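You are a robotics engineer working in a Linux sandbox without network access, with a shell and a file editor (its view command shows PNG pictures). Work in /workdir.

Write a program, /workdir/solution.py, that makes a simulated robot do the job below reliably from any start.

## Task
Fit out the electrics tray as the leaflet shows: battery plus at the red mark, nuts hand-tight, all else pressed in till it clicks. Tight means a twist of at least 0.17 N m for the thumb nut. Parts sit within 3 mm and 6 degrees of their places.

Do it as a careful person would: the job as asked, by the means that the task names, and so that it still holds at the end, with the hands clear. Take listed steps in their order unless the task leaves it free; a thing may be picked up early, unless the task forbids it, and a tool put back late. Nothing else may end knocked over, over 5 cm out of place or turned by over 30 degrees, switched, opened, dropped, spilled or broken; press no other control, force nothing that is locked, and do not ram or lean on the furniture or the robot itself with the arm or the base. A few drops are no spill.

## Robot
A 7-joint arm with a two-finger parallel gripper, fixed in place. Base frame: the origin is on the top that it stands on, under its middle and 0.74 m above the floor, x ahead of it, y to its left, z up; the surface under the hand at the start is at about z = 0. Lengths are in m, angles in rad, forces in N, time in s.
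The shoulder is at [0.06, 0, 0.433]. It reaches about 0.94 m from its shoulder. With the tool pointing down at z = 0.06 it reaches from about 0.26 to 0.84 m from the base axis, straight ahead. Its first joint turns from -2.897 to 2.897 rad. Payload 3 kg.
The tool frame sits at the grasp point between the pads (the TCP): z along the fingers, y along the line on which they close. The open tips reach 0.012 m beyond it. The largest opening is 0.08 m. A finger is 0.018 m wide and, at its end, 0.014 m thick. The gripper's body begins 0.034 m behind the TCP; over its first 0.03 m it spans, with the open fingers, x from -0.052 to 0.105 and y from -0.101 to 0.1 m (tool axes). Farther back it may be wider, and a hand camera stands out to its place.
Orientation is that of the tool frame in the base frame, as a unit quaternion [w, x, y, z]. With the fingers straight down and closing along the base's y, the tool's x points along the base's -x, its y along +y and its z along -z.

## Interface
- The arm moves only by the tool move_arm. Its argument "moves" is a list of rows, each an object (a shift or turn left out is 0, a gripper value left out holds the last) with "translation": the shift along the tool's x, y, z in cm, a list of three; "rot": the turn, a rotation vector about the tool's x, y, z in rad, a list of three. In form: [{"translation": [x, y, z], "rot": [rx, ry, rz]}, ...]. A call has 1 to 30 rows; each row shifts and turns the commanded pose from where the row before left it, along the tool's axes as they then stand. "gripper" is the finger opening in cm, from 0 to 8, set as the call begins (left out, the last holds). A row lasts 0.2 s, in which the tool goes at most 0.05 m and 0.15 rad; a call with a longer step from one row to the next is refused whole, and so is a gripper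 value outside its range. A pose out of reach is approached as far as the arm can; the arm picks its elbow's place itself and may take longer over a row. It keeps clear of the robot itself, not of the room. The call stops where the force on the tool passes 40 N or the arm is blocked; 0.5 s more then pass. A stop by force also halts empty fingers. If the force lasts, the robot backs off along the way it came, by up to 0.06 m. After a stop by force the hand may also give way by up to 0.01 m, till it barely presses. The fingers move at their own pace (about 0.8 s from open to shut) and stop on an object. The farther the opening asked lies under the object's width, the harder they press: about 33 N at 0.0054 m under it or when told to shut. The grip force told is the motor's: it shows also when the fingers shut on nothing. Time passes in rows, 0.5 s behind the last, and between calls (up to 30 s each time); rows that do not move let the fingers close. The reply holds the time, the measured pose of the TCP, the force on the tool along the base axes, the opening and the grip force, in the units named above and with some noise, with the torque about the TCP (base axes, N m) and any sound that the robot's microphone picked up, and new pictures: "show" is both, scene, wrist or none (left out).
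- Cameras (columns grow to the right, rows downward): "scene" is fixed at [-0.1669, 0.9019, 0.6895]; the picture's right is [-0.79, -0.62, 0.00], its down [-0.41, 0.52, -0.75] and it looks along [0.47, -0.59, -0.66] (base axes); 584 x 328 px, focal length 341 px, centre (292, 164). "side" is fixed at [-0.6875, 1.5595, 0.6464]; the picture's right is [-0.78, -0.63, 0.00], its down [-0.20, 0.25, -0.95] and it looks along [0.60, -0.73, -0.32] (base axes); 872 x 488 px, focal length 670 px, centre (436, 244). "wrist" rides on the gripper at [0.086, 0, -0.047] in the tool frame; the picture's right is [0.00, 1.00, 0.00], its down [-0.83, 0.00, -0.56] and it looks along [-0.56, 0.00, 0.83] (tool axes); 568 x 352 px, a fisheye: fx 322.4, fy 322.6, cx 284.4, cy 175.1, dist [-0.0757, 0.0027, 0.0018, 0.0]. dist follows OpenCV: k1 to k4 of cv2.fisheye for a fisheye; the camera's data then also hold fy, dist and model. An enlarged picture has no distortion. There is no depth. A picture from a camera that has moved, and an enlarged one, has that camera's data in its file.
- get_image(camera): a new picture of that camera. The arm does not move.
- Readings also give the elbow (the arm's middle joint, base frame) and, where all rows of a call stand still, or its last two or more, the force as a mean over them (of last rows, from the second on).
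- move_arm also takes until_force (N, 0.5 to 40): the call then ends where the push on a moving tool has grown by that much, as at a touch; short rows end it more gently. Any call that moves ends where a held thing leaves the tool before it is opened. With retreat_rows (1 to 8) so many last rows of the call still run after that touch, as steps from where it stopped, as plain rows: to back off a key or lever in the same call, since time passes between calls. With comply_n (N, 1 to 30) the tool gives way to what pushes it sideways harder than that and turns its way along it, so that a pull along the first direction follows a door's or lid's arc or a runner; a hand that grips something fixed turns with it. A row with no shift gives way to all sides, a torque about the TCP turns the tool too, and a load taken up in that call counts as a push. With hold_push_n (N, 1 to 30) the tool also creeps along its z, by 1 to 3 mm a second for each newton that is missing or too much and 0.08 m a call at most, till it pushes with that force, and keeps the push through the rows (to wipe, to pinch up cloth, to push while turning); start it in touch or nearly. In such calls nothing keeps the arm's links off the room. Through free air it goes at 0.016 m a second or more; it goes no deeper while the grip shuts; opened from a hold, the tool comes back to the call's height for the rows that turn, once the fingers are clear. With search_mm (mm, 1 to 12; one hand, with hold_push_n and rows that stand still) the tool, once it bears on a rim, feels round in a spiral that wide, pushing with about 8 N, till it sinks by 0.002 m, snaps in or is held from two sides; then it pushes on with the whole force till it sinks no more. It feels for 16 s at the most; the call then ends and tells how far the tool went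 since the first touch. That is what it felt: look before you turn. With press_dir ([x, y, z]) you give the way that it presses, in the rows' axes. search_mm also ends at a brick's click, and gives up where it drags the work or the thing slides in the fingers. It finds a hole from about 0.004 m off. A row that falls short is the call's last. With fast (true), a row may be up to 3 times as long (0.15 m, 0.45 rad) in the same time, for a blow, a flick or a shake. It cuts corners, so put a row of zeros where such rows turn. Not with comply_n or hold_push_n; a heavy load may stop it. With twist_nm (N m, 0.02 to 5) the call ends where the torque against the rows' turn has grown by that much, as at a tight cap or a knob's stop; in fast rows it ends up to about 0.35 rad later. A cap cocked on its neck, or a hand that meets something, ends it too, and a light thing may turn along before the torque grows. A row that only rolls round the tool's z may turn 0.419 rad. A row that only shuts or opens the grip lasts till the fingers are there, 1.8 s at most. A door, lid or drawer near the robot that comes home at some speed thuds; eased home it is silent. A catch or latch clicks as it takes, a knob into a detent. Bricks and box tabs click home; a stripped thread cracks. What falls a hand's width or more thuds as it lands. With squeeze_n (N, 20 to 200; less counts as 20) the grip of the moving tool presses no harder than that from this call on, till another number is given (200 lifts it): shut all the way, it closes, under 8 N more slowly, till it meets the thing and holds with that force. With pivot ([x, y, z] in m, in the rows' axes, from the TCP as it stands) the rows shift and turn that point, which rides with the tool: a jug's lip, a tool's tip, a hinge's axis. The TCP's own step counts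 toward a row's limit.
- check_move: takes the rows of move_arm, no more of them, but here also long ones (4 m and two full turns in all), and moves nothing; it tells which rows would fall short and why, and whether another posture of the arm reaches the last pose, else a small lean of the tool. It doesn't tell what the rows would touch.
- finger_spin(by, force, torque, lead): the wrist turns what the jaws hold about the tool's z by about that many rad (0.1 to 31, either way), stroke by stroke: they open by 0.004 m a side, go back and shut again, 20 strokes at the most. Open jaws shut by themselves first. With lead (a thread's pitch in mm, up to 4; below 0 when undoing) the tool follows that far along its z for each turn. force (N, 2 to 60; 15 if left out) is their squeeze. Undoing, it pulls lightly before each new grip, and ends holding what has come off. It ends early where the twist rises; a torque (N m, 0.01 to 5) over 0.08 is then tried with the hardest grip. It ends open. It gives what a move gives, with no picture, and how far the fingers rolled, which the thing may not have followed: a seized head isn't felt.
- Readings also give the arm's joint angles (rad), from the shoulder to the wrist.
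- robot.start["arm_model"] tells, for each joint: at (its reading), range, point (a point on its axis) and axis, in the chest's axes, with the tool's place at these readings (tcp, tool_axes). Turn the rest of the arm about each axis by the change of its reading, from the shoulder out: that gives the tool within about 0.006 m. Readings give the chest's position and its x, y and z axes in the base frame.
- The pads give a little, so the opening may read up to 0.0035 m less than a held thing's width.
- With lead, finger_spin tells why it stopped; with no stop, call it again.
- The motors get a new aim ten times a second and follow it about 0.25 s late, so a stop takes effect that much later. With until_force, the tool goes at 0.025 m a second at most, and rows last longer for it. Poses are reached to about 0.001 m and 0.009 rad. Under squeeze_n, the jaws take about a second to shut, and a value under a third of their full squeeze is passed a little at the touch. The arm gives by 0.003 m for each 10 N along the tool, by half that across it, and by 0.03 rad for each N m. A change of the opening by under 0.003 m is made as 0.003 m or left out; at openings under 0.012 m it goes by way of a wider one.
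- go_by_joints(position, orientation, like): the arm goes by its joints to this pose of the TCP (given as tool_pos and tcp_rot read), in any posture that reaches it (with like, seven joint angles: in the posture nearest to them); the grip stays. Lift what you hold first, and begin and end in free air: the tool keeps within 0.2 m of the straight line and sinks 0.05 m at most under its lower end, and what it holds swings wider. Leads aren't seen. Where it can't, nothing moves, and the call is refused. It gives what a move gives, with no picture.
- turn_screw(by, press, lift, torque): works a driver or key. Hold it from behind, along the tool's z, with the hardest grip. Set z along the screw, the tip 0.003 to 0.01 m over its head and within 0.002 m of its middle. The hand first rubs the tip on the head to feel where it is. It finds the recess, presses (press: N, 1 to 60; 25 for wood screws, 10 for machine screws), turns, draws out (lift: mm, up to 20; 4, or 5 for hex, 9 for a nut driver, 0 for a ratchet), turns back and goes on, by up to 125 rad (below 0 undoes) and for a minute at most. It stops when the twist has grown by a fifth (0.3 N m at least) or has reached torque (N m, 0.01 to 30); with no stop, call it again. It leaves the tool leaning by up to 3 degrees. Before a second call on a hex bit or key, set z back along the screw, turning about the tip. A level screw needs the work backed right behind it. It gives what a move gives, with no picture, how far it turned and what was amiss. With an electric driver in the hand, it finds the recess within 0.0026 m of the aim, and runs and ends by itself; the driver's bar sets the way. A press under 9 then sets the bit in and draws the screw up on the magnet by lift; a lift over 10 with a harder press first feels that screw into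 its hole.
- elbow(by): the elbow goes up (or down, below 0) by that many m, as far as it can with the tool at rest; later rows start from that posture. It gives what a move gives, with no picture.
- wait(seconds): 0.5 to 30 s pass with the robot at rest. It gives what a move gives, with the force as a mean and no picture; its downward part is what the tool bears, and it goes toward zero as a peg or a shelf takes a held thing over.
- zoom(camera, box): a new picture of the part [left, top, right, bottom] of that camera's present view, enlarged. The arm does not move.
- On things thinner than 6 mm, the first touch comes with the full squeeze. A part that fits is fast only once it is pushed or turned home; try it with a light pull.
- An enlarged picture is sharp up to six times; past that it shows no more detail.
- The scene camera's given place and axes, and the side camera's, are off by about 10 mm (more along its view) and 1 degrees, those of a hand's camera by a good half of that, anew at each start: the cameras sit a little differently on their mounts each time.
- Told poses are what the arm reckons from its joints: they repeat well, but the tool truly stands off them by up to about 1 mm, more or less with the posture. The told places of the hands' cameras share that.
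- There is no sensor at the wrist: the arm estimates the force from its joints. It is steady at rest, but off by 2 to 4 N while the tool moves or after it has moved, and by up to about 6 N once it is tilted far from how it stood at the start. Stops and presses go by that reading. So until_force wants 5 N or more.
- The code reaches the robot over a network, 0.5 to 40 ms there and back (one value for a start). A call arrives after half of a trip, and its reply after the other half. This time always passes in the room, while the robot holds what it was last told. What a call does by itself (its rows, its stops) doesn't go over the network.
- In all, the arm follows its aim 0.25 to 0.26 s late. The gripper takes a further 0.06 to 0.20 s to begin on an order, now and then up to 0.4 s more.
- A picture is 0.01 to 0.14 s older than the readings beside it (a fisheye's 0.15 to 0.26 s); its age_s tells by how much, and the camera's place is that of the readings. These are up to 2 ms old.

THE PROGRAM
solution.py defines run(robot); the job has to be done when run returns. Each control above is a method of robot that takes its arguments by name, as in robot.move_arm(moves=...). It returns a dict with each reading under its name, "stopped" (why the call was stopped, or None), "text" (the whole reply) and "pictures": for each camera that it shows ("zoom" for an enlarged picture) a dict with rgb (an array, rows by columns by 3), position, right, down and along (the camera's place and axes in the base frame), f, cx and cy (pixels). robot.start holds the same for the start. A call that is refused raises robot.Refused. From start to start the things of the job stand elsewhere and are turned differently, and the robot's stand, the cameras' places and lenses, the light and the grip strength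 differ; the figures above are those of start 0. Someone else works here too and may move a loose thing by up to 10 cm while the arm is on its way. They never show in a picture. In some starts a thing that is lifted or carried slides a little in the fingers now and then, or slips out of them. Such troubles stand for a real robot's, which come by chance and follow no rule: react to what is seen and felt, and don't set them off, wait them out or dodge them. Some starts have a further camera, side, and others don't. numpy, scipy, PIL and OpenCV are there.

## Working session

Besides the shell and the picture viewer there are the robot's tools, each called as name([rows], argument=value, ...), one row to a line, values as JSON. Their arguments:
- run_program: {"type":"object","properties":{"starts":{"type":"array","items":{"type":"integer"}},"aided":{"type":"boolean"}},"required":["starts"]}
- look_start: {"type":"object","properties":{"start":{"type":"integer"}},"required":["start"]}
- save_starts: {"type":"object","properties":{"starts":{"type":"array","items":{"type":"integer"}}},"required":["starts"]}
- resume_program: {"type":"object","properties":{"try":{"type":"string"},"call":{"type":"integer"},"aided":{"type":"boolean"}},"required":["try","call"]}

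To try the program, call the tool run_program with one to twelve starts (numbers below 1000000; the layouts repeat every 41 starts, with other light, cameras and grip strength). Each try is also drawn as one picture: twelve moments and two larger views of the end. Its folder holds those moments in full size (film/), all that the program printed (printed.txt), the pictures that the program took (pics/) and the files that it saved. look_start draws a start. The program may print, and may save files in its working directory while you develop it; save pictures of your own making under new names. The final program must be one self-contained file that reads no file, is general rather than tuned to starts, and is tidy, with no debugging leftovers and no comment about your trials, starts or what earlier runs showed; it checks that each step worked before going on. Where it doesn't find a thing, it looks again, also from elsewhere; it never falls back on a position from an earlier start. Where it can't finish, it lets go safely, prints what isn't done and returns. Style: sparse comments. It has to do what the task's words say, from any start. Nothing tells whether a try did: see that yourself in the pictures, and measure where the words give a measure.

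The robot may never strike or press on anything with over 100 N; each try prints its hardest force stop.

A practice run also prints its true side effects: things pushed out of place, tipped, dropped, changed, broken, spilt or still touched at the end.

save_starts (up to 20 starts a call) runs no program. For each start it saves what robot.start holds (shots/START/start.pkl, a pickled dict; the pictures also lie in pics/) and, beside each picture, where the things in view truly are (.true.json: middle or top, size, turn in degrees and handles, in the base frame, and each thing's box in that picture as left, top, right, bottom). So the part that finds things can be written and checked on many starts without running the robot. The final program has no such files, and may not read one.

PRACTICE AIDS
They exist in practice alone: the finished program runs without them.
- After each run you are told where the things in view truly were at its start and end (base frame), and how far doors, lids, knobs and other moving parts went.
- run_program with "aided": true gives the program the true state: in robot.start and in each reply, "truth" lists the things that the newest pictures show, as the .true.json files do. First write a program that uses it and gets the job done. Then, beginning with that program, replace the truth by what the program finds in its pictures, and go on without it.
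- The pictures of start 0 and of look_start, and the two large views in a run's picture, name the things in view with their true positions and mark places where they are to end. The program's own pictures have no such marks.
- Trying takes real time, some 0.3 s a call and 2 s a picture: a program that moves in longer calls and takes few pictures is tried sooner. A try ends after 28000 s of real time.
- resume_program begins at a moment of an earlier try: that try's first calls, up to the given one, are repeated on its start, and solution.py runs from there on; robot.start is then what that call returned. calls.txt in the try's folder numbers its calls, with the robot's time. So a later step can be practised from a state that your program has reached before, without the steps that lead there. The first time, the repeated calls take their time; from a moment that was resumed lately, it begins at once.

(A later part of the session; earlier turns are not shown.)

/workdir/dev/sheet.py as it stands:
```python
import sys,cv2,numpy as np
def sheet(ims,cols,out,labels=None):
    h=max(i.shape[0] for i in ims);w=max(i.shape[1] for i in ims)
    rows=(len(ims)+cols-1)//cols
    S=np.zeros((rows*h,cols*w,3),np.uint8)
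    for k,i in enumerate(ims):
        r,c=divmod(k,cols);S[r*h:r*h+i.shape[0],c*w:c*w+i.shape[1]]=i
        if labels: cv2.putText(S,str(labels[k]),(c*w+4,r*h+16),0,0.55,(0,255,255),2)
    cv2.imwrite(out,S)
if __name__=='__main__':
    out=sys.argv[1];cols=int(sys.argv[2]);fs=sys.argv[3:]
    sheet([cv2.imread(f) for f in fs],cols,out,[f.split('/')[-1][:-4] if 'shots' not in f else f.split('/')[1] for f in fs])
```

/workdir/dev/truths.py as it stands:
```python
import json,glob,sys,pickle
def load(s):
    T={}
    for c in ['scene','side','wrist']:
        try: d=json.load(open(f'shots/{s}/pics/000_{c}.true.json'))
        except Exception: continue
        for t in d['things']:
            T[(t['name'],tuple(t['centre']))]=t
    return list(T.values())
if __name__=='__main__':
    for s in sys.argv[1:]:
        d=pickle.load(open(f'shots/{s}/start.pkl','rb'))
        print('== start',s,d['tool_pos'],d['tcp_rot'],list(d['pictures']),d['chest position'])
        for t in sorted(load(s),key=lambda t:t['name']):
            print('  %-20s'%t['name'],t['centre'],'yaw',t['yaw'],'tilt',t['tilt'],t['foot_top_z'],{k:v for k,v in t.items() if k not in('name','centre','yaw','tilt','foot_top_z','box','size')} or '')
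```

```bash
cd /workdir; cat > dev/stat.py <<'E'
import sys; sys.path.insert(0,'dev')
from truths import load
import collections,pickle
C=collections.defaultdict(collections.Counter)
for s in range(41):
    T=load(s)
    d=pickle.load(open(f'shots/{s}/start.pkl','rb'))
    b=[t for t in T if 'battery' in t['name']]
    f=[t for t in T if 'cover' in t['name']]
    print(s,len(T),[round(x,2) for x in d['tool_pos']],list(d['pictures'])[2:],'batt',[(t['centre'],t['yaw'],t['tilt']) for t in b],'cover',[(t['centre'],t['yaw'],t['tilt']) for t in f], [round(x,2) for x in d['pictures']['scene']['position']])
    for t in T:
        n=t['name'] if 'amp' not in t['name'] else 'fuse'
        C[n][(t['tilt'],t['foot_top_z'][0],t['foot_top_z'][1])]+=1
for n in C: print(n,sorted(C[n].items()))
E
mv dev/stat.py dev/stats.py; python3 dev/stats.py
```

```text
0 16 [0.55, -0.07, 0.25] ['side'] batt [([0.395, 0.545, 0.056], -90.0, 0)] cover [([0.213, 0.025, 0.021], -90.0, 0)] [np.float64(-0.17), np.float64(0.9), np.float64(0.69)]
1 16 [0.43, 0.33, 0.28] ['side'] batt [([0.345, 0.645, 0.056], -90.0, 0)] cover [] [np.float64(-0.01), np.float64(0.33), np.float64(1.06)]
2 16 [0.42, 0.15, 0.3] ['side'] batt [([0.735, 0.177, 0.056], -135.0, 0)] cover [] [np.float64(0.82), np.float64(0.66), np.float64(0.72)]
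3 16 [0.31, 0.3, 0.25] ['side'] batt [([0.395, 0.645, 0.056], -90.0, 0)] cover [] [np.float64(-0.04), np.float64(1.04), np.float64(0.65)]
4 16 [0.06, 0.52, 0.28] ['side'] batt [([0.345, 0.645, 0.056], -90.0, 0)] cover [] [np.float64(-0.05), np.float64(1.08), np.float64(0.63)]
5 16 [0.56, 0.07, 0.25] ['side'] batt [([0.395, 0.645, 0.056], -90.0, 0)] cover [] [np.float64(0.03), np.float64(0.35), np.float64(1.1)]
6 16 [0.54, -0.04, 0.35] ['side'] batt [([0.395, 0.445, 0.056], -90.0, 0)] cover [] [np.float64(0.07), np.float64(0.22), np.float64(1.08)]
7 16 [0.45, 0.07, 0.36] ['side'] batt [([0.735, 0.177, 0.056], -135.0, 0)] cover [] [np.float64(0.61), np.float64(0.71), np.float64(0.8)]
8 16 [0.14, 0.49, 0.33] ['side'] batt [([0.395, 0.545, 0.056], -90.0, 0)] cover [] [np.float64(0.4), np.float64(-0.39), np.float64(0.79)]
9 16 [0.1, 0.38, 0.33] ['side'] batt [([0.345, 0.645, 0.056], -90.0, 0)] cover [] [np.float64(-0.01), np.float64(0.27), np.float64(1.03)]
10 16 [0.49, -0.01, 0.33] ['side'] batt [([0.751, 0.194, 0.056], 72.0, 0)] cover [] [np.float64(0.53), np.float64(0.91), np.float64(0.62)]
11 16 [0.31, 0.37, 0.27] ['side'] batt [([0.395, 0.545, 0.056], -90.0, 0)] cover [] [np.float64(0.15), np.float64(-0.32), np.float64(0.81)]
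12 16 [0.38, 0.27, 0.27] ['side'] batt [([0.665, 0.106, 0.056], -135.0, 0)] cover [] [np.float64(-0.18), np.float64(-0.32), np.float64(0.83)]
13 16 [0.39, 0.31, 0.3] ['side'] batt [([0.735, 0.177, 0.056], -135.0, 0)] cover [] [np.float64(0.25), np.float64(0.19), np.float64(1.05)]
14 16 [0.22, 0.35, 0.27] ['side'] batt [([0.395, 0.545, 0.056], -90.0, 0)] cover [([0.213, 0.025, 0.021], -90.0, 0)] [np.float64(-0.15), np.float64(0.79), np.float64(0.8)]
15 16 [0.49, -0.05, 0.35] ['side'] batt [([0.735, 0.177, 0.056], -135.0, 0)] cover [] [np.float64(0.2), np.float64(0.35), np.float64(1.01)]
16 16 [0.54, 0.13, 0.27] ['side'] batt [([0.395, 0.445, 0.056], -90.0, 0)] cover [] [np.float64(-0.1), np.float64(0.82), np.float64(1.17)]
17 16 [0.05, -0.55, 0.27] ['side'] batt [([0.645, -0.345, 0.056], 180.0, 0)] cover [] [np.float64(0.37), np.float64(-0.03), np.float64(1.1)]
18 16 [0.46, 0.13, 0.32] ['side'] batt [([0.395, 0.545, 0.056], -90.0, 0)] cover [] [np.float64(-0.3), np.float64(0.77), np.float64(0.63)]
19 16 [0.35, -0.26, 0.35] ['side'] batt [([0.665, 0.106, 0.056], -135.0, 0)] cover [] [np.float64(0.69), np.float64(0.78), np.float64(0.62)]
20 16 [0.25, 0.45, 0.3] ['side'] batt [([0.389, 0.584, 0.056], -79.0, 0)] cover [] [np.float64(0.07), np.float64(1.0), np.float64(0.66)]
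21 16 [0.38, 0.3, 0.35] ['side'] batt [([0.395, 0.445, 0.056], -90.0, 0)] cover [] [np.float64(-0.35), np.float64(1.0), np.float64(0.83)]
22 16 [0.39, -0.28, 0.33] ['side'] batt [([0.735, 0.177, 0.056], -135.0, 0)] cover [] [np.float64(0.51), np.float64(0.68), np.float64(0.86)]
23 16 [0.23, 0.45, 0.3] ['side'] batt [([0.395, 0.645, 0.056], -90.0, 0)] cover [] [np.float64(-0.21), np.float64(0.9), np.float64(0.65)]
24 16 [0.46, 0.14, 0.35] ['side'] batt [([0.395, 0.645, 0.056], -90.0, 0)] cover [] [np.float64(0.09), np.float64(-0.25), np.float64(0.78)]
25 16 [0.48, -0.03, 0.26] ['side'] batt [([0.395, 0.445, 0.056], -90.0, 0)] cover [] [np.float64(-0.15), np.float64(0.59), np.float64(0.89)]
26 16 [0.44, 0.34, 0.32] ['side'] batt [([0.765, 0.249, 0.056], -141.0, 0)] cover [] [np.float64(1.05), np.float64(0.4), np.float64(0.8)]
27 16 [0.17, -0.53, 0.26] ['side'] batt [([0.67, -0.357, 0.056], 116.0, 0)] cover [] [np.float64(-0.43), np.float64(-0.06), np.float64(0.4)]
28 16 [0.48, -0.04, 0.35] ['side'] batt [([0.395, 0.545, 0.056], -90.0, 0)] cover [] [np.float64(0.13), np.float64(0.22), np.float64(1.06)]
29 16 [0.35, 0.32, 0.3] ['side'] batt [([0.395, 0.445, 0.056], -90.0, 0)] cover [] [np.float64(0.1), np.float64(-0.4), np.float64(0.84)]
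30 16 [0.46, 0.22, 0.33] ['side'] batt [([0.665, 0.106, 0.056], -135.0, 0)] cover [([0.168, -0.133, 0.021], -135.0, 0)] [np.float64(0.42), np.float64(0.77), np.float64(0.63)]
31 16 [0.47, 0.12, 0.29] ['side'] batt [([0.395, 0.645, 0.056], -90.0, 0)] cover [] [np.float64(-0.16), np.float64(0.98), np.float64(0.62)]
32 16 [0.15, -0.46, 0.25] ['side'] batt [([0.645, -0.345, 0.056], 180.0, 0)] cover [] [np.float64(0.9), np.float64(0.22), np.float64(0.75)]
33 16 [0.48, 0.03, 0.31] ['side'] batt [([0.395, 0.645, 0.056], -90.0, 0)] cover [] [np.float64(0.05), np.float64(0.42), np.float64(1.06)]
34 16 [0.5, 0.25, 0.27] ['side'] batt [([0.345, 0.645, 0.056], -90.0, 0)] cover [] [np.float64(0.02), np.float64(0.3), np.float64(1.07)]
35 16 [0.21, -0.42, 0.3] ['side'] batt [([0.621, -0.387, 0.056], -166.0, 0)] cover [] [np.float64(0.92), np.float64(0.29), np.float64(0.66)]
36 16 [0.47, -0.1, 0.26] ['side'] batt [([0.645, -0.395, 0.056], 180.0, 0)] cover [] [np.float64(0.34), np.float64(-0.08), np.float64(1.03)]
37 16 [0.26, 0.48, 0.27] ['side'] batt [([0.395, 0.645, 0.056], -90.0, 0)] cover [] [np.float64(-0.17), np.float64(0.98), np.float64(0.61)]
38 16 [0.46, -0.15, 0.27] ['side'] batt [([0.395, 0.445, 0.056], -90.0, 0)] cover [] [np.float64(-0.17), np.float64(0.77), np.float64(0.73)]
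39 16 [0.4, 0.32, 0.28] ['side'] batt [([0.395, 0.545, 0.056], -90.0, 0)] cover [] [np.float64(-0.06), np.float64(0.34), np.float64(0.98)]
40 16 [0.48, 0.29, 0.29] ['side'] batt [([0.395, 0.445, 0.056], -90.0, 0)] cover [] [np.float64(0.41), np.float64(0.32), np.float64(1.03)]
scooter battery [((0, 0.009, 0.103), 41)]
hold-down bar [((0, 0.009, 0.021), 7), ((0, 0.016, 0.028), 30), ((7, 0.0, 0.031), 1), ((8, 0.002, 0.038), 1), ((8, 0.003, 0.037), 1), ((90, 0.009, 0.023), 1)]
fuse [((0, 0.009, 0.028), 48), ((0, 0.01, 0.029), 2), ((0, 0.011, 0.029), 1), ((1, 0.01, 0.029), 1), ((71, -0.002, 0.014), 1), ((80, -0.001, 0.014), 1), ((90, 0.0, 0.005), 31), ((90, 0.0, 0.014), 2), ((90, 0.0, 0.017), 1), ((90, 0.009, 0.014), 138), ((92, 0.0, 0.017), 1), ((112, 0.0, 0.023), 1), ((114, 0.0, 0.012), 1), ((116, 0.0, 0.019), 1), ((122, 0.0, 0.014), 1), ((122, 0.0, 0.024), 1), ((124, 0.0, 0.015), 1), ((125, 0.0, 0.015), 2), ((125, 0.0, 0.02), 1), ((180, 0.0, 0.019), 1)]
thumb nut [((0, 0.009, 0.024), 81), ((90, -0.002, 0.027), 1)]
terminal cap [((0, 0.0, 0.015), 33), ((0, 0.009, 0.024), 39), ((90, -0.003, 0.019), 3), ((90, -0.002, 0.018), 1), ((180, 0.0, 0.015), 5)]
square relay [((0, 0.009, 0.047), 39), ((0, 0.011, 0.049), 2), ((1, 0.01, 0.048), 1), ((78, -0.002, 0.035), 1), ((90, 0.0, 0.024), 24), ((90, 0.009, 0.033), 12), ((101, 0.0, 0.037), 1), ((104, 0.0, 0.039), 1), ((113, 0.0, 0.037), 1)]
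ignition unit [((0, 0.0, 0.054), 4), ((0, 0.009, 0.063), 15), ((49, -0.009, 0.066), 1), ((57, -0.004, 0.045), 1), ((90, 0.0, 0.023), 20)]
finned regulator [((0, 0.009, 0.047), 34), ((52, -0.009, 0.048), 1), ((90, 0.0, 0.042), 6)]
round flasher [((0, 0.009, 0.051), 4)]
fuse cover [((0, 0.009, 0.032), 3)]
electrics tray [((0, 0.009, 0.131), 2)]
electrics board [((0, 0.0, 0.023), 1)]
```

```bash
cd /workdir; cat > dev/lib0.py <<'E'
import numpy as np, cv2, pickle
from scipy.spatial.transform import Rotation as Rot
def quat_R(q): return Rot.from_quat([q[1],q[2],q[3],q[0]]).as_matrix()
def R_quat(R):
    q=Rot.from_matrix(R).as_quat(); return [float(q[3]),float(q[0]),float(q[1]),float(q[2])]
def Rz(a): return Rot.from_rotvec([0,0,a]).as_matrix()
def Ry(a): return Rot.from_rotvec([0,a,0]).as_matrix()
def Rx(a): return Rot.from_rotvec([a,0,0]).as_matrix()
DOWN=np.diag([-1.,1,-1])
class Arm:
    def __init__(s,robot):
        s.r=robot; s.last=robot.start
        s.p=np.array(robot.start['tool_pos']); s.R=quat_R(robot.start['tcp_rot'])
    def rows(s,p,R,step=0.045,turn=0.14):
        p=np.array(p,float)
        rv=Rot.from_matrix(s.R.T@R).as_rotvec()
        n=int(max(1,np.ceil(np.linalg.norm(p-s.p)/step),np.ceil(np.linalg.norm(rv)/turn)))
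        out=[];Rc=s.R
        for i in range(n):
            out.append({'translation':(Rc.T@(p-s.p)/n*100).tolist(),'rot':(rv/n).tolist()})
            Rc=Rc@Rot.from_rotvec(rv/n).as_matrix()
        return out
    def go(s,p,R=None,**k):
        R=s.R if R is None else R
        rows=s.rows(p,R,**{a:k.pop(a) for a in('step','turn') if a in k})
        while rows:
            r=s.r.move_arm(moves=rows[:30],**k); rows=rows[30:]
        s.p=np.array(p,float); s.R=R; s.last=r
        print('go',np.round(p,4),r['tool_pos'],r['stopped'],r['joint angles'])
        return r
def save(name,pic):
    pickle.dump(pic,open(name+'.pkl','wb'))
E
cat dev/lib0.py > solution.py; cat >> solution.py <<'E'
def run(robot):
    A=Arm(robot)
    print(robot.start.keys())
    # leaflet: look square-on
    R=Ry(-0.25)@DOWN
    r=A.go([0.40,0.40,0.30],R,show='wrist'); print(r['text'])
    for box in ([0,0,284,176],[284,0,568,176],[0,176,284,352],[284,176,568,352]):
        z=robot.zoom(camera='wrist',box=box)
        print(z['text']); print({k:(v if k!='rgb' else v.shape) for k,v in z['pictures']['zoom'].items()})
    z=robot.zoom(camera='scene',box=[70,20,270,210])
    print({k:(v if k!='rgb' else v.shape) for k,v in z['pictures']['zoom'].items()})
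    A.go([0.36,0.37,0.30],Ry(0.6)@DOWN,show='wrist')
    z=robot.zoom(camera='wrist',box=[100,0,468,230])
    A.go([0.36,0.10,0.30],Ry(0.6)@DOWN,show='wrist')
    z=robot.zoom(camera='wrist',box=[100,0,468,230])
    A.go([0.36,0.62,0.30],Ry(0.6)@DOWN,show='wrist')
    z=robot.zoom(camera='wrist',box=[100,0,468,230])
    print(z.get('truth'))
E
```

```text
(no output)
```

run_program(starts=[3], aided=true)

```text
start 3: the program ran to its end; ended at 8 s after 12 calls; force stops 0; side effects: none; picture: runs/005_start3/film.png
truly, at the start (base frame, m): scooter battery middle [0.395, 0.645, 0.056], turned -90.0 degrees; hold-down bar middle [0.325, 0.645, 0.022], turned -90.0 degrees; five amp fuse middle [0.308, 0.155, 0.012], turned -11.0 degrees; ten amp fuse middle [0.307, 0.126, 0.012], turned -97.0 degrees; fifteen amp fuse middle [0.388, 0.024, 0.012], turned -83.0 degrees; ten amp fuse middle [0.426, 0.125, 0.012], turned 14.0 degrees; twenty amp fuse middle [0.275, 0.169, 0.018], turned -90.0 degrees; thirty amp fuse middle [0.332, 0.159, 0.012], turned 176.0 degrees; thumb nut middle [0.23, 0.694, 0.017], turned 175.0 degrees; thumb nut middle [0.261, 0.571, 0.017], turned -142.0 degrees; terminal cap middle [0.142, 0.66, 0.008], turned 25.0 degrees; terminal cap middle [0.253, 0.616, 0.017], turned 60.0 degrees; square relay middle [0.417, 0.278, 0.021], turned -8.0 degrees; square relay middle [0.372, 0.157, 0.021], turned -6.0 degrees; ignition unit middle [0.482, 0.467, 0.012], turned -11.0 degrees; finned regulator middle [0.4, 0.08, 0.028], turned -90.0 degrees
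truly, at the end (base frame, m): scooter battery middle [0.395, 0.645, 0.056], turned -90.0 degrees; hold-down bar middle [0.325, 0.645, 0.022], turned -90.0 degrees; five amp fuse middle [0.308, 0.155, 0.012], turned -11.0 degrees; ten amp fuse middle [0.307, 0.126, 0.012], turned -97.0 degrees; fifteen amp fuse middle [0.388, 0.024, 0.012], turned -83.0 degrees; ten amp fuse middle [0.426, 0.125, 0.012], turned 14.0 degrees; twenty amp fuse middle [0.275, 0.169, 0.018], turned -90.0 degrees; thirty amp fuse middle [0.332, 0.159, 0.012], turned 176.0 degrees; thumb nut middle [0.23, 0.694, 0.017], turned 175.0 degrees; thumb nut middle [0.261, 0.571, 0.017], turned -142.0 degrees; terminal cap middle [0.142, 0.66, 0.008], turned 25.0 degrees; terminal cap middle [0.253, 0.616, 0.017], turned 60.0 degrees; square relay middle [0.417, 0.278, 0.021], turned -8.0 degrees; square relay middle [0.372, 0.157, 0.021], turned -6.0 degrees; ignition unit middle [0.482, 0.467, 0.012], turned -11.0 degrees; finned regulator middle [0.4, 0.08, 0.028], turned -90.0 degrees
0.3595, 0.1, 0.3] None [0.349, -0.124, -0.106, 2.555, 0.134, 1.3, 0.168]
go [0.36 0.62 0.3 ] [0.3595, 0.6195, 0.2996] None [0.85, 0.806, 0.201, 1.227, 0.356, 1.468, 0.913]
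[{'name': 'scooter battery', 'centre': [0.395, 0.645, 0.056], 'size': [0.113, 0.038, 0.094], 'yaw': -90.0, 'tilt': 0, 'foot_top_z': [0.009, 0.103]}, {'name': 'hold-down bar', 'centre': [0.325, 0.645, 0.022], 'size': [0.158, 0.014, 0.012], 'yaw': -90.0, 'tilt': 0, 'foot_top_z': [0.016, 0.028]}, {'name': 'five amp fuse', 'centre': [0.308, 0.155, 0.012], 'size': [0.005, 0.019, 0.019], 'yaw': -11.0, 'tilt': 90, 'foot_top_z': [0.009, 0.014]}, {'name': 'ten amp fuse', 'centre': [0.307, 0.126, 0.012], 'size': [0.005, 0.019, 0.019], 'yaw': -97.0, 'tilt': 90, 'foot_top_z': [0.009, 0.014]}, {'name': 'fifteen amp fuse', 'centre': [0.388, 0.024, 0.012], 'size': [0.005, 0.019, 0.019], 'yaw': -83.0, 'tilt': 90, 'foot_top_z': [0.009, 0.014]}, {'name': 'ten amp fuse', 'centre': [0.426, 0.125, 0.012], 'size': [0.005, 0.019, 0.019], 'yaw': 14.0, 'tilt': 90, 'foot_top_z': [0.009, 0.014]}, {'name': 'twenty amp fuse', 'centre': [0.275, 0.169, 0.018], 'size': [0.005, 0.019, 0.019], 'yaw': -90.0, 'tilt': 0, 'foot_top_z': [0.009, 0.028]}, {'name': 'thirty amp fuse', 'centre': [0.332, 0.159, 0.012], 'size': [0.005, 0.019, 0.019], 'yaw': 176.0, 'tilt': 90, 'foot_top_z': [0.009, 0.014]}, {'name': 'thumb nut', 'centre': [0.23, 0.694, 0.017], 'size': [0.025, 0.025, 0.015], 'yaw': 175.0, 'tilt': 0, 'foot_top_z': [0.009, 0.024]}, {'name': 'thumb nut', 'centre': [0.261, 0.571, 0.017], 'size': [0.025, 0.025, 0.015], 'yaw': -142.0, 'tilt': 0, 'foot_top_z': [0.009, 0.024]}, {'name': 'terminal cap', 'centre': [0.142, 0.66, 0.008], 'size': [0.016, 0.016, 0.015], 'yaw': 25.0, 'tilt': 0, 'foot_top_z': [0.0, 0.015]}, {'name': 'terminal cap', 'centre': [0.253, 0.616, 0.017], 'size': [0.016, 0.016, 0.015], 'yaw': 60.0, 'tilt': 0, 'foot_top_z': [0.009, 0.024]}, {'name': 'square relay', 'centre': [0.417, 0.278, 0.021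], 'size': [0.03, 0.024, 0.038], 'yaw': -8.0, 'tilt': 90, 'foot_top_z': [0.009, 0.033]}, {'name': 'square relay', 'centre': [0.372, 0.157, 0.021], 'size': [0.03, 0.024, 0.038], 'yaw': -6.0, 'tilt': 90, 'foot_top_z': [0.009, 0.033]}, {'name': 'ignition unit', 'centre': [0.482, 0.467, 0.012], 'size': [0.052, 0.023, 0.054], 'yaw': -11.0, 'tilt': 90, 'foot_top_z': [0.0, 0.023]}, {'name': 'finned regulator', 'centre': [0.4, 0.08, 0.028], 'size': [0.042, 0.042, 0.038], 'yaw': -90.0, 'tilt': 0, 'foot_top_z': [0.009, 0.047]}]
```

```bash
cd /workdir/runs/005_start3; ls . pics film; cut -c1-400 printed.txt | head -40; cat calls.txt | cut -c1-200
```

```text
.:
calls.txt
film
film.png
pics
printed.txt
solution.py

film:
00_0s.png
01_0s.png
02_0s.png
03_5s.png
04_5s.png
05_5s.png
06_5s.png
07_5s.png
08_5s.png
09_8s.png
10_8s.png
11_8s.png

pics:
000_scene.json
000_scene.png
000_side.json
000_side.png
000_wrist.json
000_wrist.png
001_wrist.json
001_wrist.png
002_zoom.json
002_zoom.png
003_zoom.json
003_zoom.png
004_zoom.json
004_zoom.png
005_zoom.json
005_zoom.png
006_zoom.json
006_zoom.png
007_wrist.json
007_wrist.png
008_zoom.json
008_zoom.png
009_wrist.json
009_wrist.png
011_zoom.json
011_zoom.png
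012_wrist.json
012_wrist.png
013_zoom.json
013_zoom.png
dict_keys(['stopped', 'text', 't', 'tool_pos', 'tcp_rot', 'ft_force', 'wrist_torque', 'grip_width', 'finger_force', 'joint angles', 'elbow', 'chest position', 'chest axes', 'truth', 'pictures', 'arm_model'])
go [0.4 0.4 0.3] [0.4006, 0.4006, 0.3002] None [0.799, 0.079, 0.091, 2.388, -0.387, 0.555, 1.21]
t: 1.3
tool_pos: [0.4006, 0.4006, 0.3002]
tcp_rot: [0.123, 0.002, 0.992, -0.002]
ft_force: [-0.8, 0.5, 0.1]
wrist_torque: [-0.18, 0.04, -0.11]
grip_width: 0.08
finger_force: 0.0
joint angles: [0.799, 0.079, 0.091, 2.388, -0.387, 0.555, 1.21]
elbow: [0.1291, 0.0821, 0.7421]
joints allow a turn about the tool's z of: [0.873, -4.887]
chest position: [-0.0001, -0.0001, 0.433]
chest axes: [[1.0, 0.0, 0.0], [0.0, 1.0, 0.0], [0.0, 0.0, 1.0]]
0.82 times; it has an f, cx and cy of its own
{'position': array([0.3049, 0.4004, 0.325 ]), 'right': array([ 0.0055,  1.    , -0.0037]), 'down': array([ 0.6644, -0.001 ,  0.7474]), 'along': array([ 0.7473, -0.0067, -0.6644]), 'f': 264.3, 'cx': 566.6, 'cy': 566.6, 'age_s': 0.179, 'rgb': (568, 568, 3)}
0.82 times; it has an f, cx and cy of its own
{'position': array([0.3048, 0.4003, 0.3249]), 'right': array([ 0.0054,  1.    , -0.0033]), 'down': array([ 0.6642, -0.0011,  0.7476]), 'along': array([ 0.7475, -0.0063, -0.6642]), 'f': 264.3, 'cx': 1.0, 'cy': 566.6, 'age_s': 0.175, 'rgb': (568, 568, 3)}
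0.82 times; it has an f, cx and cy of its own
{'position': array([0.3047, 0.4003, 0.3249]), 'right': array([ 0.0053,  1.    , -0.0031]), 'down': array([ 0.6641, -0.0012,  0.7476]), 'along': array([ 0.7475, -0.0061, -0.6641]), 'f': 265.0, 'cx': 568.2, 'cy': -0.6, 'age_s': 0.195, 'rgb': (568, 568, 3)}
0.82 times; it has an f, cx and cy of its own
{'position': array([0.3047, 0.4002, 0.3249]), 'right': array([ 0.0052,  1.    , -0.0029]), 'down': array([ 0.664 , -0.0013,  0.7477]), 'along': array([ 0.7476, -0.0059, -0.664 ]), 'f': 264.7, 'cx': 0.2, 'cy': 0.2, 'age_s': 0.192, 'rgb': (568, 568, 3)}
{'position': array([-0.0362,  1.0375,  0.6507]), 'right': array([-0.8927, -0.4507,  0.    ]), 'down': array([-0.2855,  0.5656, -0.7737]), 'along': array([ 0.3487, -0.6906, -0.6336]), 'f': 698.3, 'cx': 502.6, 'cy': 248.6, 'age_s': 0.095, 'rgb': (328, 584, 3)}
go [0.36 0.37 0.3 ] [0.3591, 0.3703, 0.2998] None [0.627, 0.22, 0.122, 2.129, 0.389, 1.279, 0.541]
go [0.36 0.1  0.3 ] [0.3595, 0.1, 0.3] None [0.349, -0.124, -0.106, 2.555, 0.134, 1.3, 0.168]
go [0.36 0.62 0.3 ] [0.3595, 0.6195, 0.2996] None [0.85, 0.806, 0.201, 1.227, 0.356, 1.468, 0.913]
[{'name': 'scooter battery', 'centre': [0.395, 0.645, 0.056], 'size': [0.113, 0.038, 0.094], 'yaw': -90.0, 'tilt': 0, 'foot_top_z': [0.009, 0.103]}, {'name': 'hold-down bar', 'centre': [0.325, 0.645, 0.022], 'size': [0.158, 0.014, 0.012], 'yaw': -90.0, 'tilt': 0, 'foot_top_z': [0.016, 0.028]}, {'name': 'five amp fuse', 'centre': [0.308, 0.155, 0.012], 'size': [0.005, 0.019, 0.019], 'yaw': -11.0, '
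1 1.3 s move_arm
2 1.4 s zoom
3 1.4 s zoom
4 1.4 s zoom
5 1.4 s zoom
6 1.5 s zoom
7 3.4 s move_arm
8 3.4 s zoom
9 5.3 s move_arm
10 5.4 s zoom
11 8.3 s move_arm
12 8.3 s zoom
```

```bash
cd /workdir; cat > dev/rot.py <<'E'
import sys,cv2
out=sys.argv[1]; sc=float(sys.argv[2]); cols=int(sys.argv[3])
sys.path.insert(0,'dev')
from sheet import sheet
ims=[cv2.resize(cv2.imread(f)[::-1,::-1],None,fx=sc,fy=sc,interpolation=cv2.INTER_CUBIC) for f in sys.argv[4:]]
sheet(ims,cols,out,[f.split('/')[-1][:-4] for f in sys.argv[4:]])
E
P=runs/005_start3/pics; python3 dev/rot.py viz/a.png 1 3 $P/001_wrist.png $P/007_wrist.png $P/009_wrist.png $P/008_zoom.png $P/011_zoom.png $P/013_zoom.png; cat $P/008_zoom.json
```

```text
{"position": [0.3147, 0.3691, 0.3874], "right": [-0.0007, 1.0, 0.001], "down": [1.0, 0.0007, -0.0062], "along": [-0.0062, 0.001, -1.0], "f": 359.0, "cx": 284.7, "cy": 382.8, "age_s": 0.199}
```

View /workdir/viz/a.png

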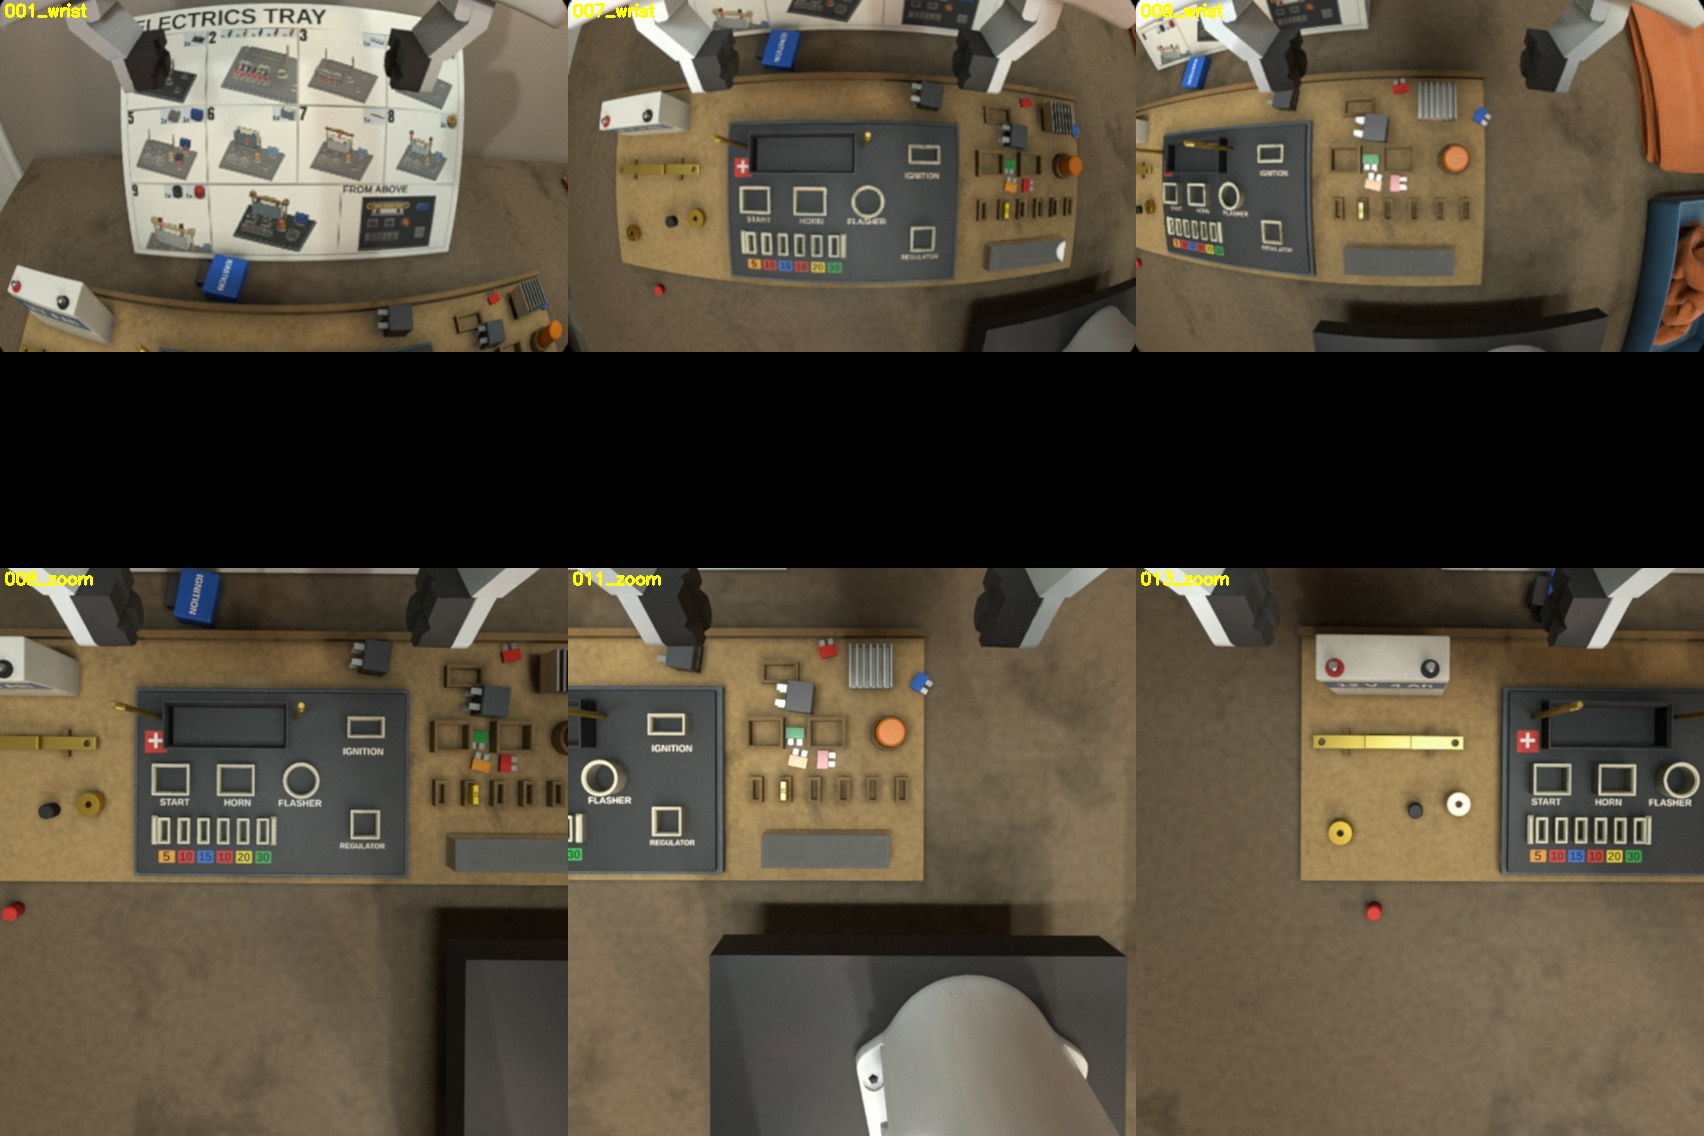

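```bash
cd /workdir; cat >> dev/lib0.py <<'E'
def project(pic,P):
    P=np.atleast_2d(P)-pic['position']
    x,y,z=P@pic['right'],P@pic['down'],P@pic['along']
    if pic.get('model')=='fisheye':
        r=np.hypot(x,y); th=np.arctan2(r,z); k=pic['dist']
        d=th*(1+k[0]*th**2+k[1]*th**4+k[2]*th**6+k[3]*th**8)/np.maximum(r,1e-9)
        return np.c_[pic['f']*x*d+pic['cx'],pic['fy']*y*d+pic['cy']]
    return np.c_[pic['f']*x/z+pic['cx'],pic['f']*y/z+pic['cy']]
CAMP=np.array([0.086,0,-0.047]); CAMA=np.array([-0.5627,0,0.8266])
def zoom_at(robot,pic,P,half):
    u,v=project(pic,P)[0]
    return robot.zoom(camera='wrist',box=[int(u-half),int(v-half),int(u+half),int(v+half)])
E
cat dev/lib0.py > solution.py; cat >> solution.py <<'E'
def run(robot):
    A=Arm(robot)
    R=Ry(-0.25)@DOWN
    r=A.go([0.40,0.40,0.36],R,show='wrist')
    for v in (30,110,190):
      for u in (110,195,280,365):
        z=robot.zoom(camera='wrist',box=[u,v,u+95,v+90])
    r=A.go([0.40,0.40,0.30],R,show='wrist')
    for box in ([110,95,230,175],[225,95,345,175]):
        z=robot.zoom(camera='wrist',box=box)
E
```

```text
(no output)
```

run_program(starts=[3])

```text
start 3: the program ran to its end; ended at 3 s after 16 calls; force stops 0; side effects: none; picture: runs/006_start3/film.png
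truly, at the start (base frame, m): scooter battery middle [0.395, 0.645, 0.056], turned -90.0 degrees; hold-down bar middle [0.325, 0.645, 0.022], turned -90.0 degrees; five amp fuse middle [0.308, 0.155, 0.012], turned -11.0 degrees; ten amp fuse middle [0.307, 0.126, 0.012], turned -97.0 degrees; fifteen amp fuse middle [0.388, 0.024, 0.012], turned -83.0 degrees; ten amp fuse middle [0.426, 0.125, 0.012], turned 14.0 degrees; twenty amp fuse middle [0.275, 0.169, 0.018], turned -90.0 degrees; thirty amp fuse middle [0.332, 0.159, 0.012], turned 176.0 degrees; thumb nut middle [0.23, 0.694, 0.017], turned 175.0 degrees; thumb nut middle [0.261, 0.571, 0.017], turned -142.0 degrees; terminal cap middle [0.142, 0.66, 0.008], turned 25.0 degrees; terminal cap middle [0.253, 0.616, 0.017], turned 60.0 degrees; square relay middle [0.417, 0.278, 0.021], turned -8.0 degrees; square relay middle [0.372, 0.157, 0.021], turned -6.0 degrees; ignition unit middle [0.482, 0.467, 0.012], turned -11.0 degrees; finned regulator middle [0.4, 0.08, 0.028], turned -90.0 degrees
truly, at the end (base frame, m): scooter battery middle [0.395, 0.645, 0.056], turned -90.0 degrees; hold-down bar middle [0.325, 0.645, 0.022], turned -90.0 degrees; five amp fuse middle [0.308, 0.155, 0.012], turned -11.0 degrees; ten amp fuse middle [0.307, 0.126, 0.012], turned -97.0 degrees; fifteen amp fuse middle [0.388, 0.024, 0.012], turned -83.0 degrees; ten amp fuse middle [0.426, 0.125, 0.012], turned 14.0 degrees; twenty amp fuse middle [0.275, 0.169, 0.018], turned -90.0 degrees; thirty amp fuse middle [0.332, 0.159, 0.012], turned 176.0 degrees; thumb nut middle [0.23, 0.694, 0.017], turned 175.0 degrees; thumb nut middle [0.261, 0.571, 0.017], turned -142.0 degrees; terminal cap middle [0.142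, 0.66, 0.008], turned 25.0 degrees; terminal cap middle [0.253, 0.616, 0.017], turned 60.0 degrees; square relay middle [0.417, 0.278, 0.021], turned -8.0 degrees; square relay middle [0.372, 0.157, 0.021], turned -6.0 degrees; ignition unit middle [0.482, 0.467, 0.012], turned -11.0 degrees; finned regulator middle [0.4, 0.08, 0.028], turned -90.0 degrees
go [0.4  0.4  0.36] [0.4006, 0.401, 0.36] None [0.782, -0.033, 0.122, 2.349, -0.297, 0.698, 1.122]
go [0.4 0.4 0.3] [0.4006, 0.4005, 0.2998] None [0.77, 0.079, 0.119, 2.391, -0.389, 0.55, 1.21]
```

```bash
cd /workdir; P=runs/006_start3/pics; ls $P | grep png | tr '\n' ' '; python3 dev/rot.py viz/a.png 0.8 4 $(ls $P/*zoom.png | head -12 | sort -r) 
```

```text
000_scene.png 000_side.png 000_wrist.png 001_wrist.png 002_zoom.png 003_zoom.png 004_zoom.png 005_zoom.png 006_zoom.png 007_zoom.png 008_zoom.png 009_zoom.png 010_zoom.png 011_zoom.png 012_zoom.png 013_zoom.png 014_wrist.png 015_zoom.png 016_zoom.png 
```

View /workdir/viz/a.png

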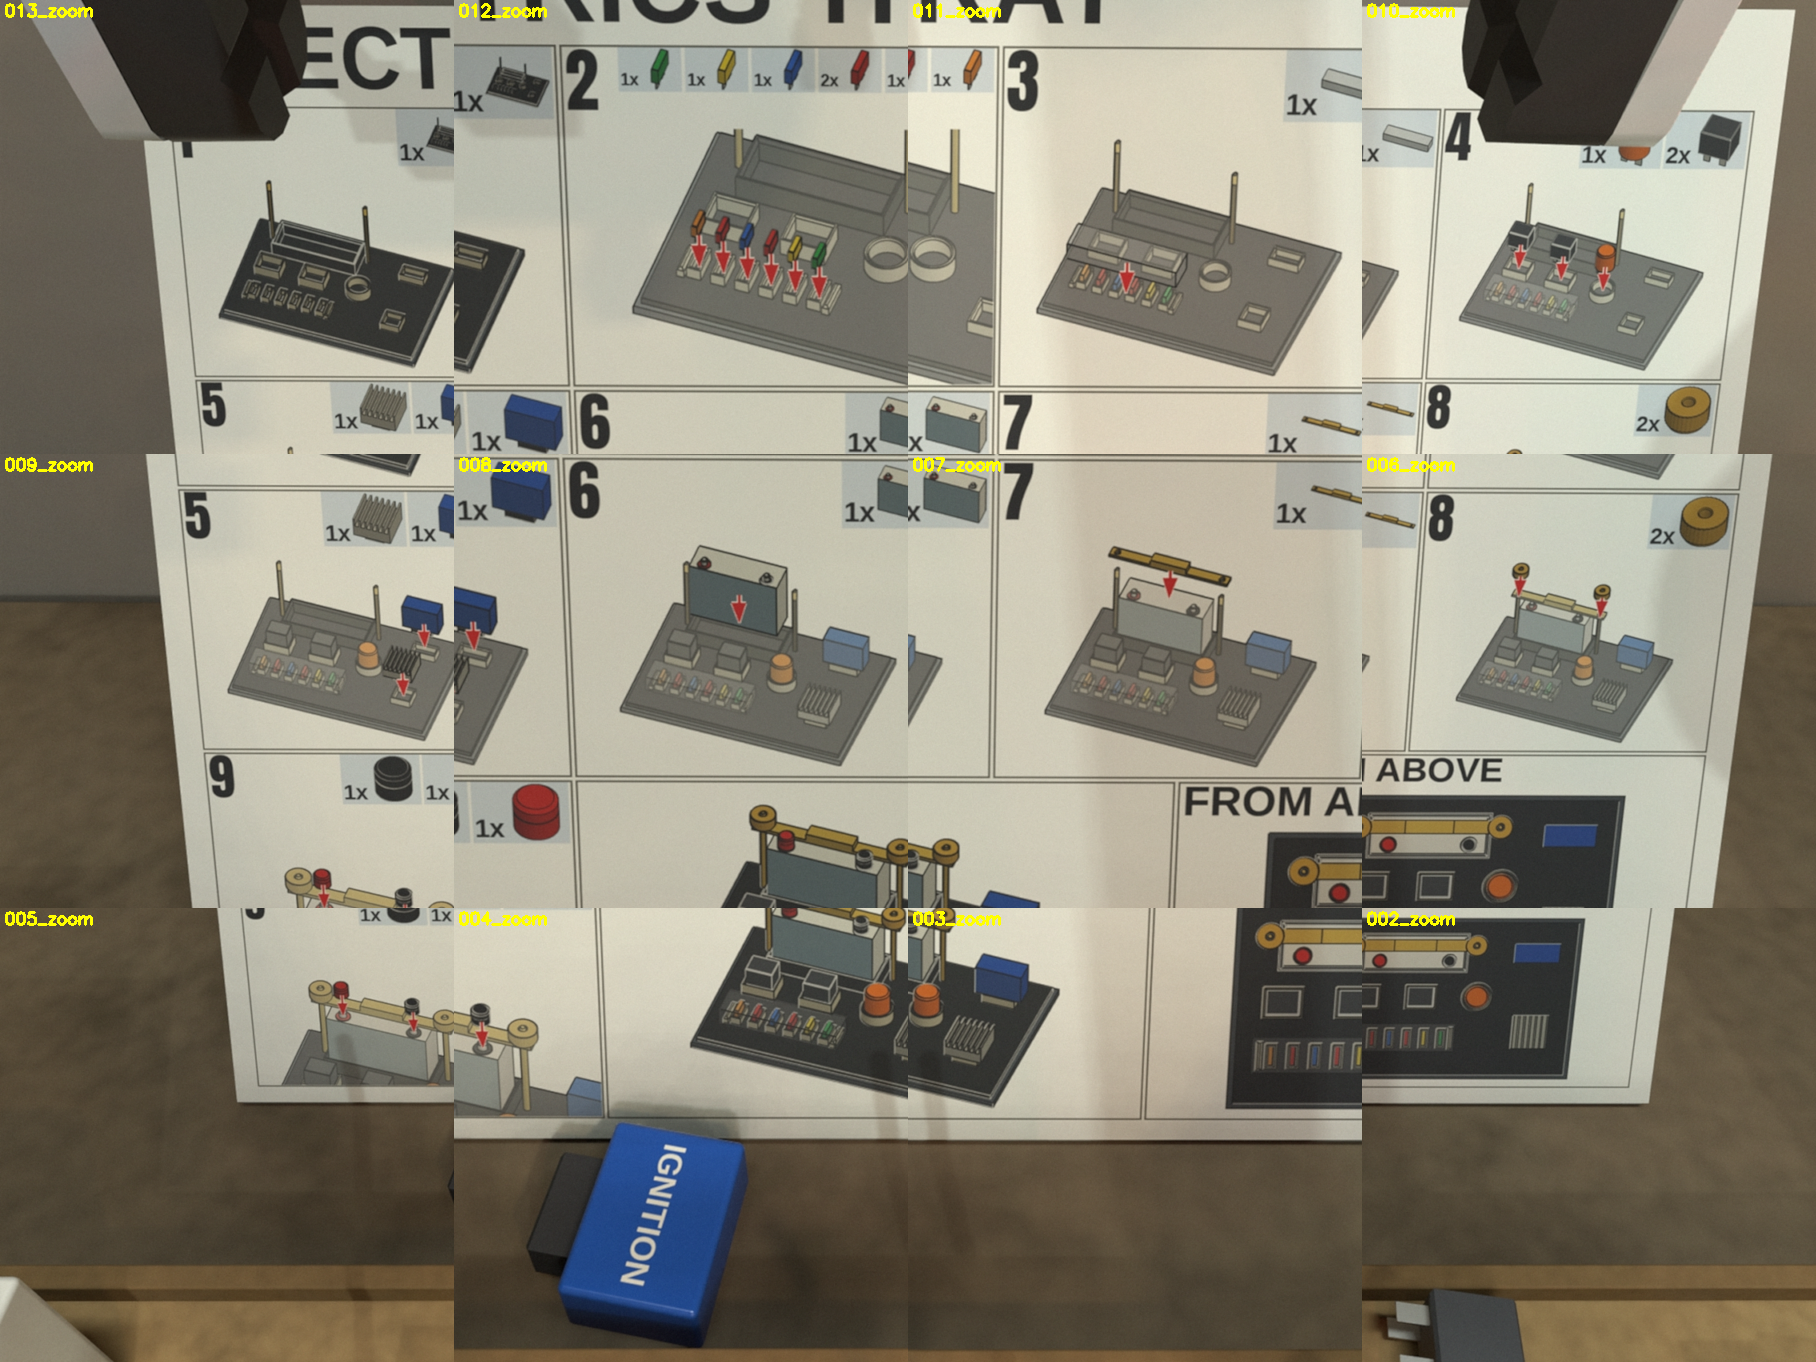

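```bash
cd /workdir; cat dev/lib0.py > solution.py; cat >> solution.py <<'E'
def run(robot):
    A=Arm(robot)
    Rd=Ry(0.5977)@DOWN
    def look(P,h,R,halfs,offs=[(0,0,0)]):
        P=np.array(P,float)
        cam=P-h*(R@CAMA)
        r=A.go(cam-R@CAMP,R,show='wrist')
        pic=robot.get_image(camera='wrist')['pictures']['wrist']
        for o in offs:
            for hh in halfs: zoom_at(robot,pic,P+o,hh)
    look([0.27,0.45,0.02],0.25,Rd,[50],[(0,0.03,0),(0,-0.03,0),(0.04,0.03,0),(0.04,-0.03,0),(0.1,0.03,0),(0.1,-0.04,0)])
    look([0.32,0.32,0.02],0.25,Rd,[50],[(0.0,0.03,0),(0.05,-0.03,0),(-0.05,-0.03,0)])
    look([0.33,0.13,0.02],0.25,Rd,[50],[(0,0.02,0),(0.05,0.02,0),(0.06,-0.06,0),(-0.0,-0.07,0),(-0.06,0.03,0),(-0.11,0.03,0)])
    look([0.33,0.13,0.02],0.22,DOWN,[50],[(0,0.02,0),(0.05,0.02,0),(0.06,-0.06,0),(-0.0,-0.07,0),(-0.06,0.03,0)])
    look([0.30,0.45,0.02],0.25,DOWN,[50],[(-0.03,0.03,0),(0.02,0.03,0),(0.02,-0.1,0),(0.07,0.08,0.1)])
    look([0.30,0.63,0.02],0.25,DOWN,[50],[(-0.04,-0.04,0),(0.02,0.04,0),(0.02,0.,0),(0.09,0.04,0.08)])
    robot.zoom(camera='wrist',box=[90,240,200,350])
    robot.zoom(camera='wrist',box=[380,240,490,350])
    robot.move_arm(moves=[{}]*5,gripper=0.5)
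    robot.zoom(camera='wrist',box=[230,240,340,350])
    robot.zoom(camera='scene',box=[200,0,330,100])
E
```

```text
(no output)
```

run_program(starts=[3])

```text
start 3: the program crashed; ended at 5 s after 21 calls; force stops 0; side effects: none; picture: runs/007_start3/film.png
truly, at the start (base frame, m): scooter battery middle [0.395, 0.645, 0.056], turned -90.0 degrees; hold-down bar middle [0.325, 0.645, 0.022], turned -90.0 degrees; five amp fuse middle [0.308, 0.155, 0.012], turned -11.0 degrees; ten amp fuse middle [0.307, 0.126, 0.012], turned -97.0 degrees; fifteen amp fuse middle [0.388, 0.024, 0.012], turned -83.0 degrees; ten amp fuse middle [0.426, 0.125, 0.012], turned 14.0 degrees; twenty amp fuse middle [0.275, 0.169, 0.018], turned -90.0 degrees; thirty amp fuse middle [0.332, 0.159, 0.012], turned 176.0 degrees; thumb nut middle [0.23, 0.694, 0.017], turned 175.0 degrees; thumb nut middle [0.261, 0.571, 0.017], turned -142.0 degrees; terminal cap middle [0.142, 0.66, 0.008], turned 25.0 degrees; terminal cap middle [0.253, 0.616, 0.017], turned 60.0 degrees; square relay middle [0.417, 0.278, 0.021], turned -8.0 degrees; square relay middle [0.372, 0.157, 0.021], turned -6.0 degrees; ignition unit middle [0.482, 0.467, 0.012], turned -11.0 degrees; finned regulator middle [0.4, 0.08, 0.028], turned -90.0 degrees
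truly, at the end (base frame, m): scooter battery middle [0.395, 0.645, 0.056], turned -90.0 degrees; hold-down bar middle [0.325, 0.645, 0.022], turned -90.0 degrees; five amp fuse middle [0.308, 0.155, 0.012], turned -11.0 degrees; ten amp fuse middle [0.307, 0.126, 0.012], turned -97.0 degrees; fifteen amp fuse middle [0.388, 0.024, 0.012], turned -83.0 degrees; ten amp fuse middle [0.426, 0.125, 0.012], turned 14.0 degrees; twenty amp fuse middle [0.275, 0.169, 0.018], turned -90.0 degrees; thirty amp fuse middle [0.332, 0.159, 0.012], turned 176.0 degrees; thumb nut middle [0.23, 0.694, 0.017], turned 175.0 degrees; thumb nut middle [0.261, 0.571, 0.017], turned -142.0 degrees; terminal cap middle [0.142, 0.66, 0.008], turned 25.0 degrees; terminal cap middle [0.253, 0.616, 0.017], turned 60.0 degrees; square relay middle [0.417, 0.278, 0.021], turned -8.0 degrees; square relay middle [0.372, 0.157, 0.021], turned -6.0 degrees; ignition unit middle [0.482, 0.467, 0.012], turned -11.0 degrees; finned regulator middle [0.4, 0.08, 0.028], turned -90.0 degrees
go [0.3146 0.45   0.1827] [0.3144, 0.4508, 0.1827] None [0.791, 0.517, 0.134, 2.039, 0.466, 1.031, 0.586]
go [0.3646 0.32   0.1827] [0.3645, 0.3199, 0.183] None [0.637, 0.387, 0.047, 2.243, 0.405, 1.033, 0.382]
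go [0.3746 0.13   0.1827] [0.3745, 0.1292, 0.1827] None [0.436, 0.225, -0.119, 2.512, 0.243, 0.997, 0.117]
Traceback (most recent call last):
  File "solution.py", line 57, in run
    look([0.33,0.13,0.02],0.25,Rd,[50],[(0,0.02,0),(0.05,0.02,0),(0.06,-0.06,0),(-0.0,-0.07,0),(-0.06,0.03,0),(-0.11,0.03,0)])
    ~~~~^^^^^^^^^^^^^^^^^^^^^^^^^^^^^^^^^^^^^^^^^^^^^^^^^^^^^^^^^^^^^^^^^^^^^^^^^^^^^^^^^^^^^^^^^^^^^^^^^^^^^^^^^^^^^^^^^^^^^^
  File "solution.py", line 54, in look
    for hh in halfs: zoom_at(robot,pic,P+o,hh)
                     ~~~~~~~^^^^^^^^^^^^^^^^^^
  File "solution.py", line 44, in zoom_at
    return robot.zoom(camera='wrist',box=[int(u-half),int(v-half),int(u+half),int(v+half)])
           ~~~~~~~~~~^^^^^^^^^^^^^^^^^^^^^^^^^^^^^^^^^^^^^^^^^^^^^^^^^^^^^^^^^^^^^^^^^^^^^^
Refused: -5 is not a number from 0 to 352
```

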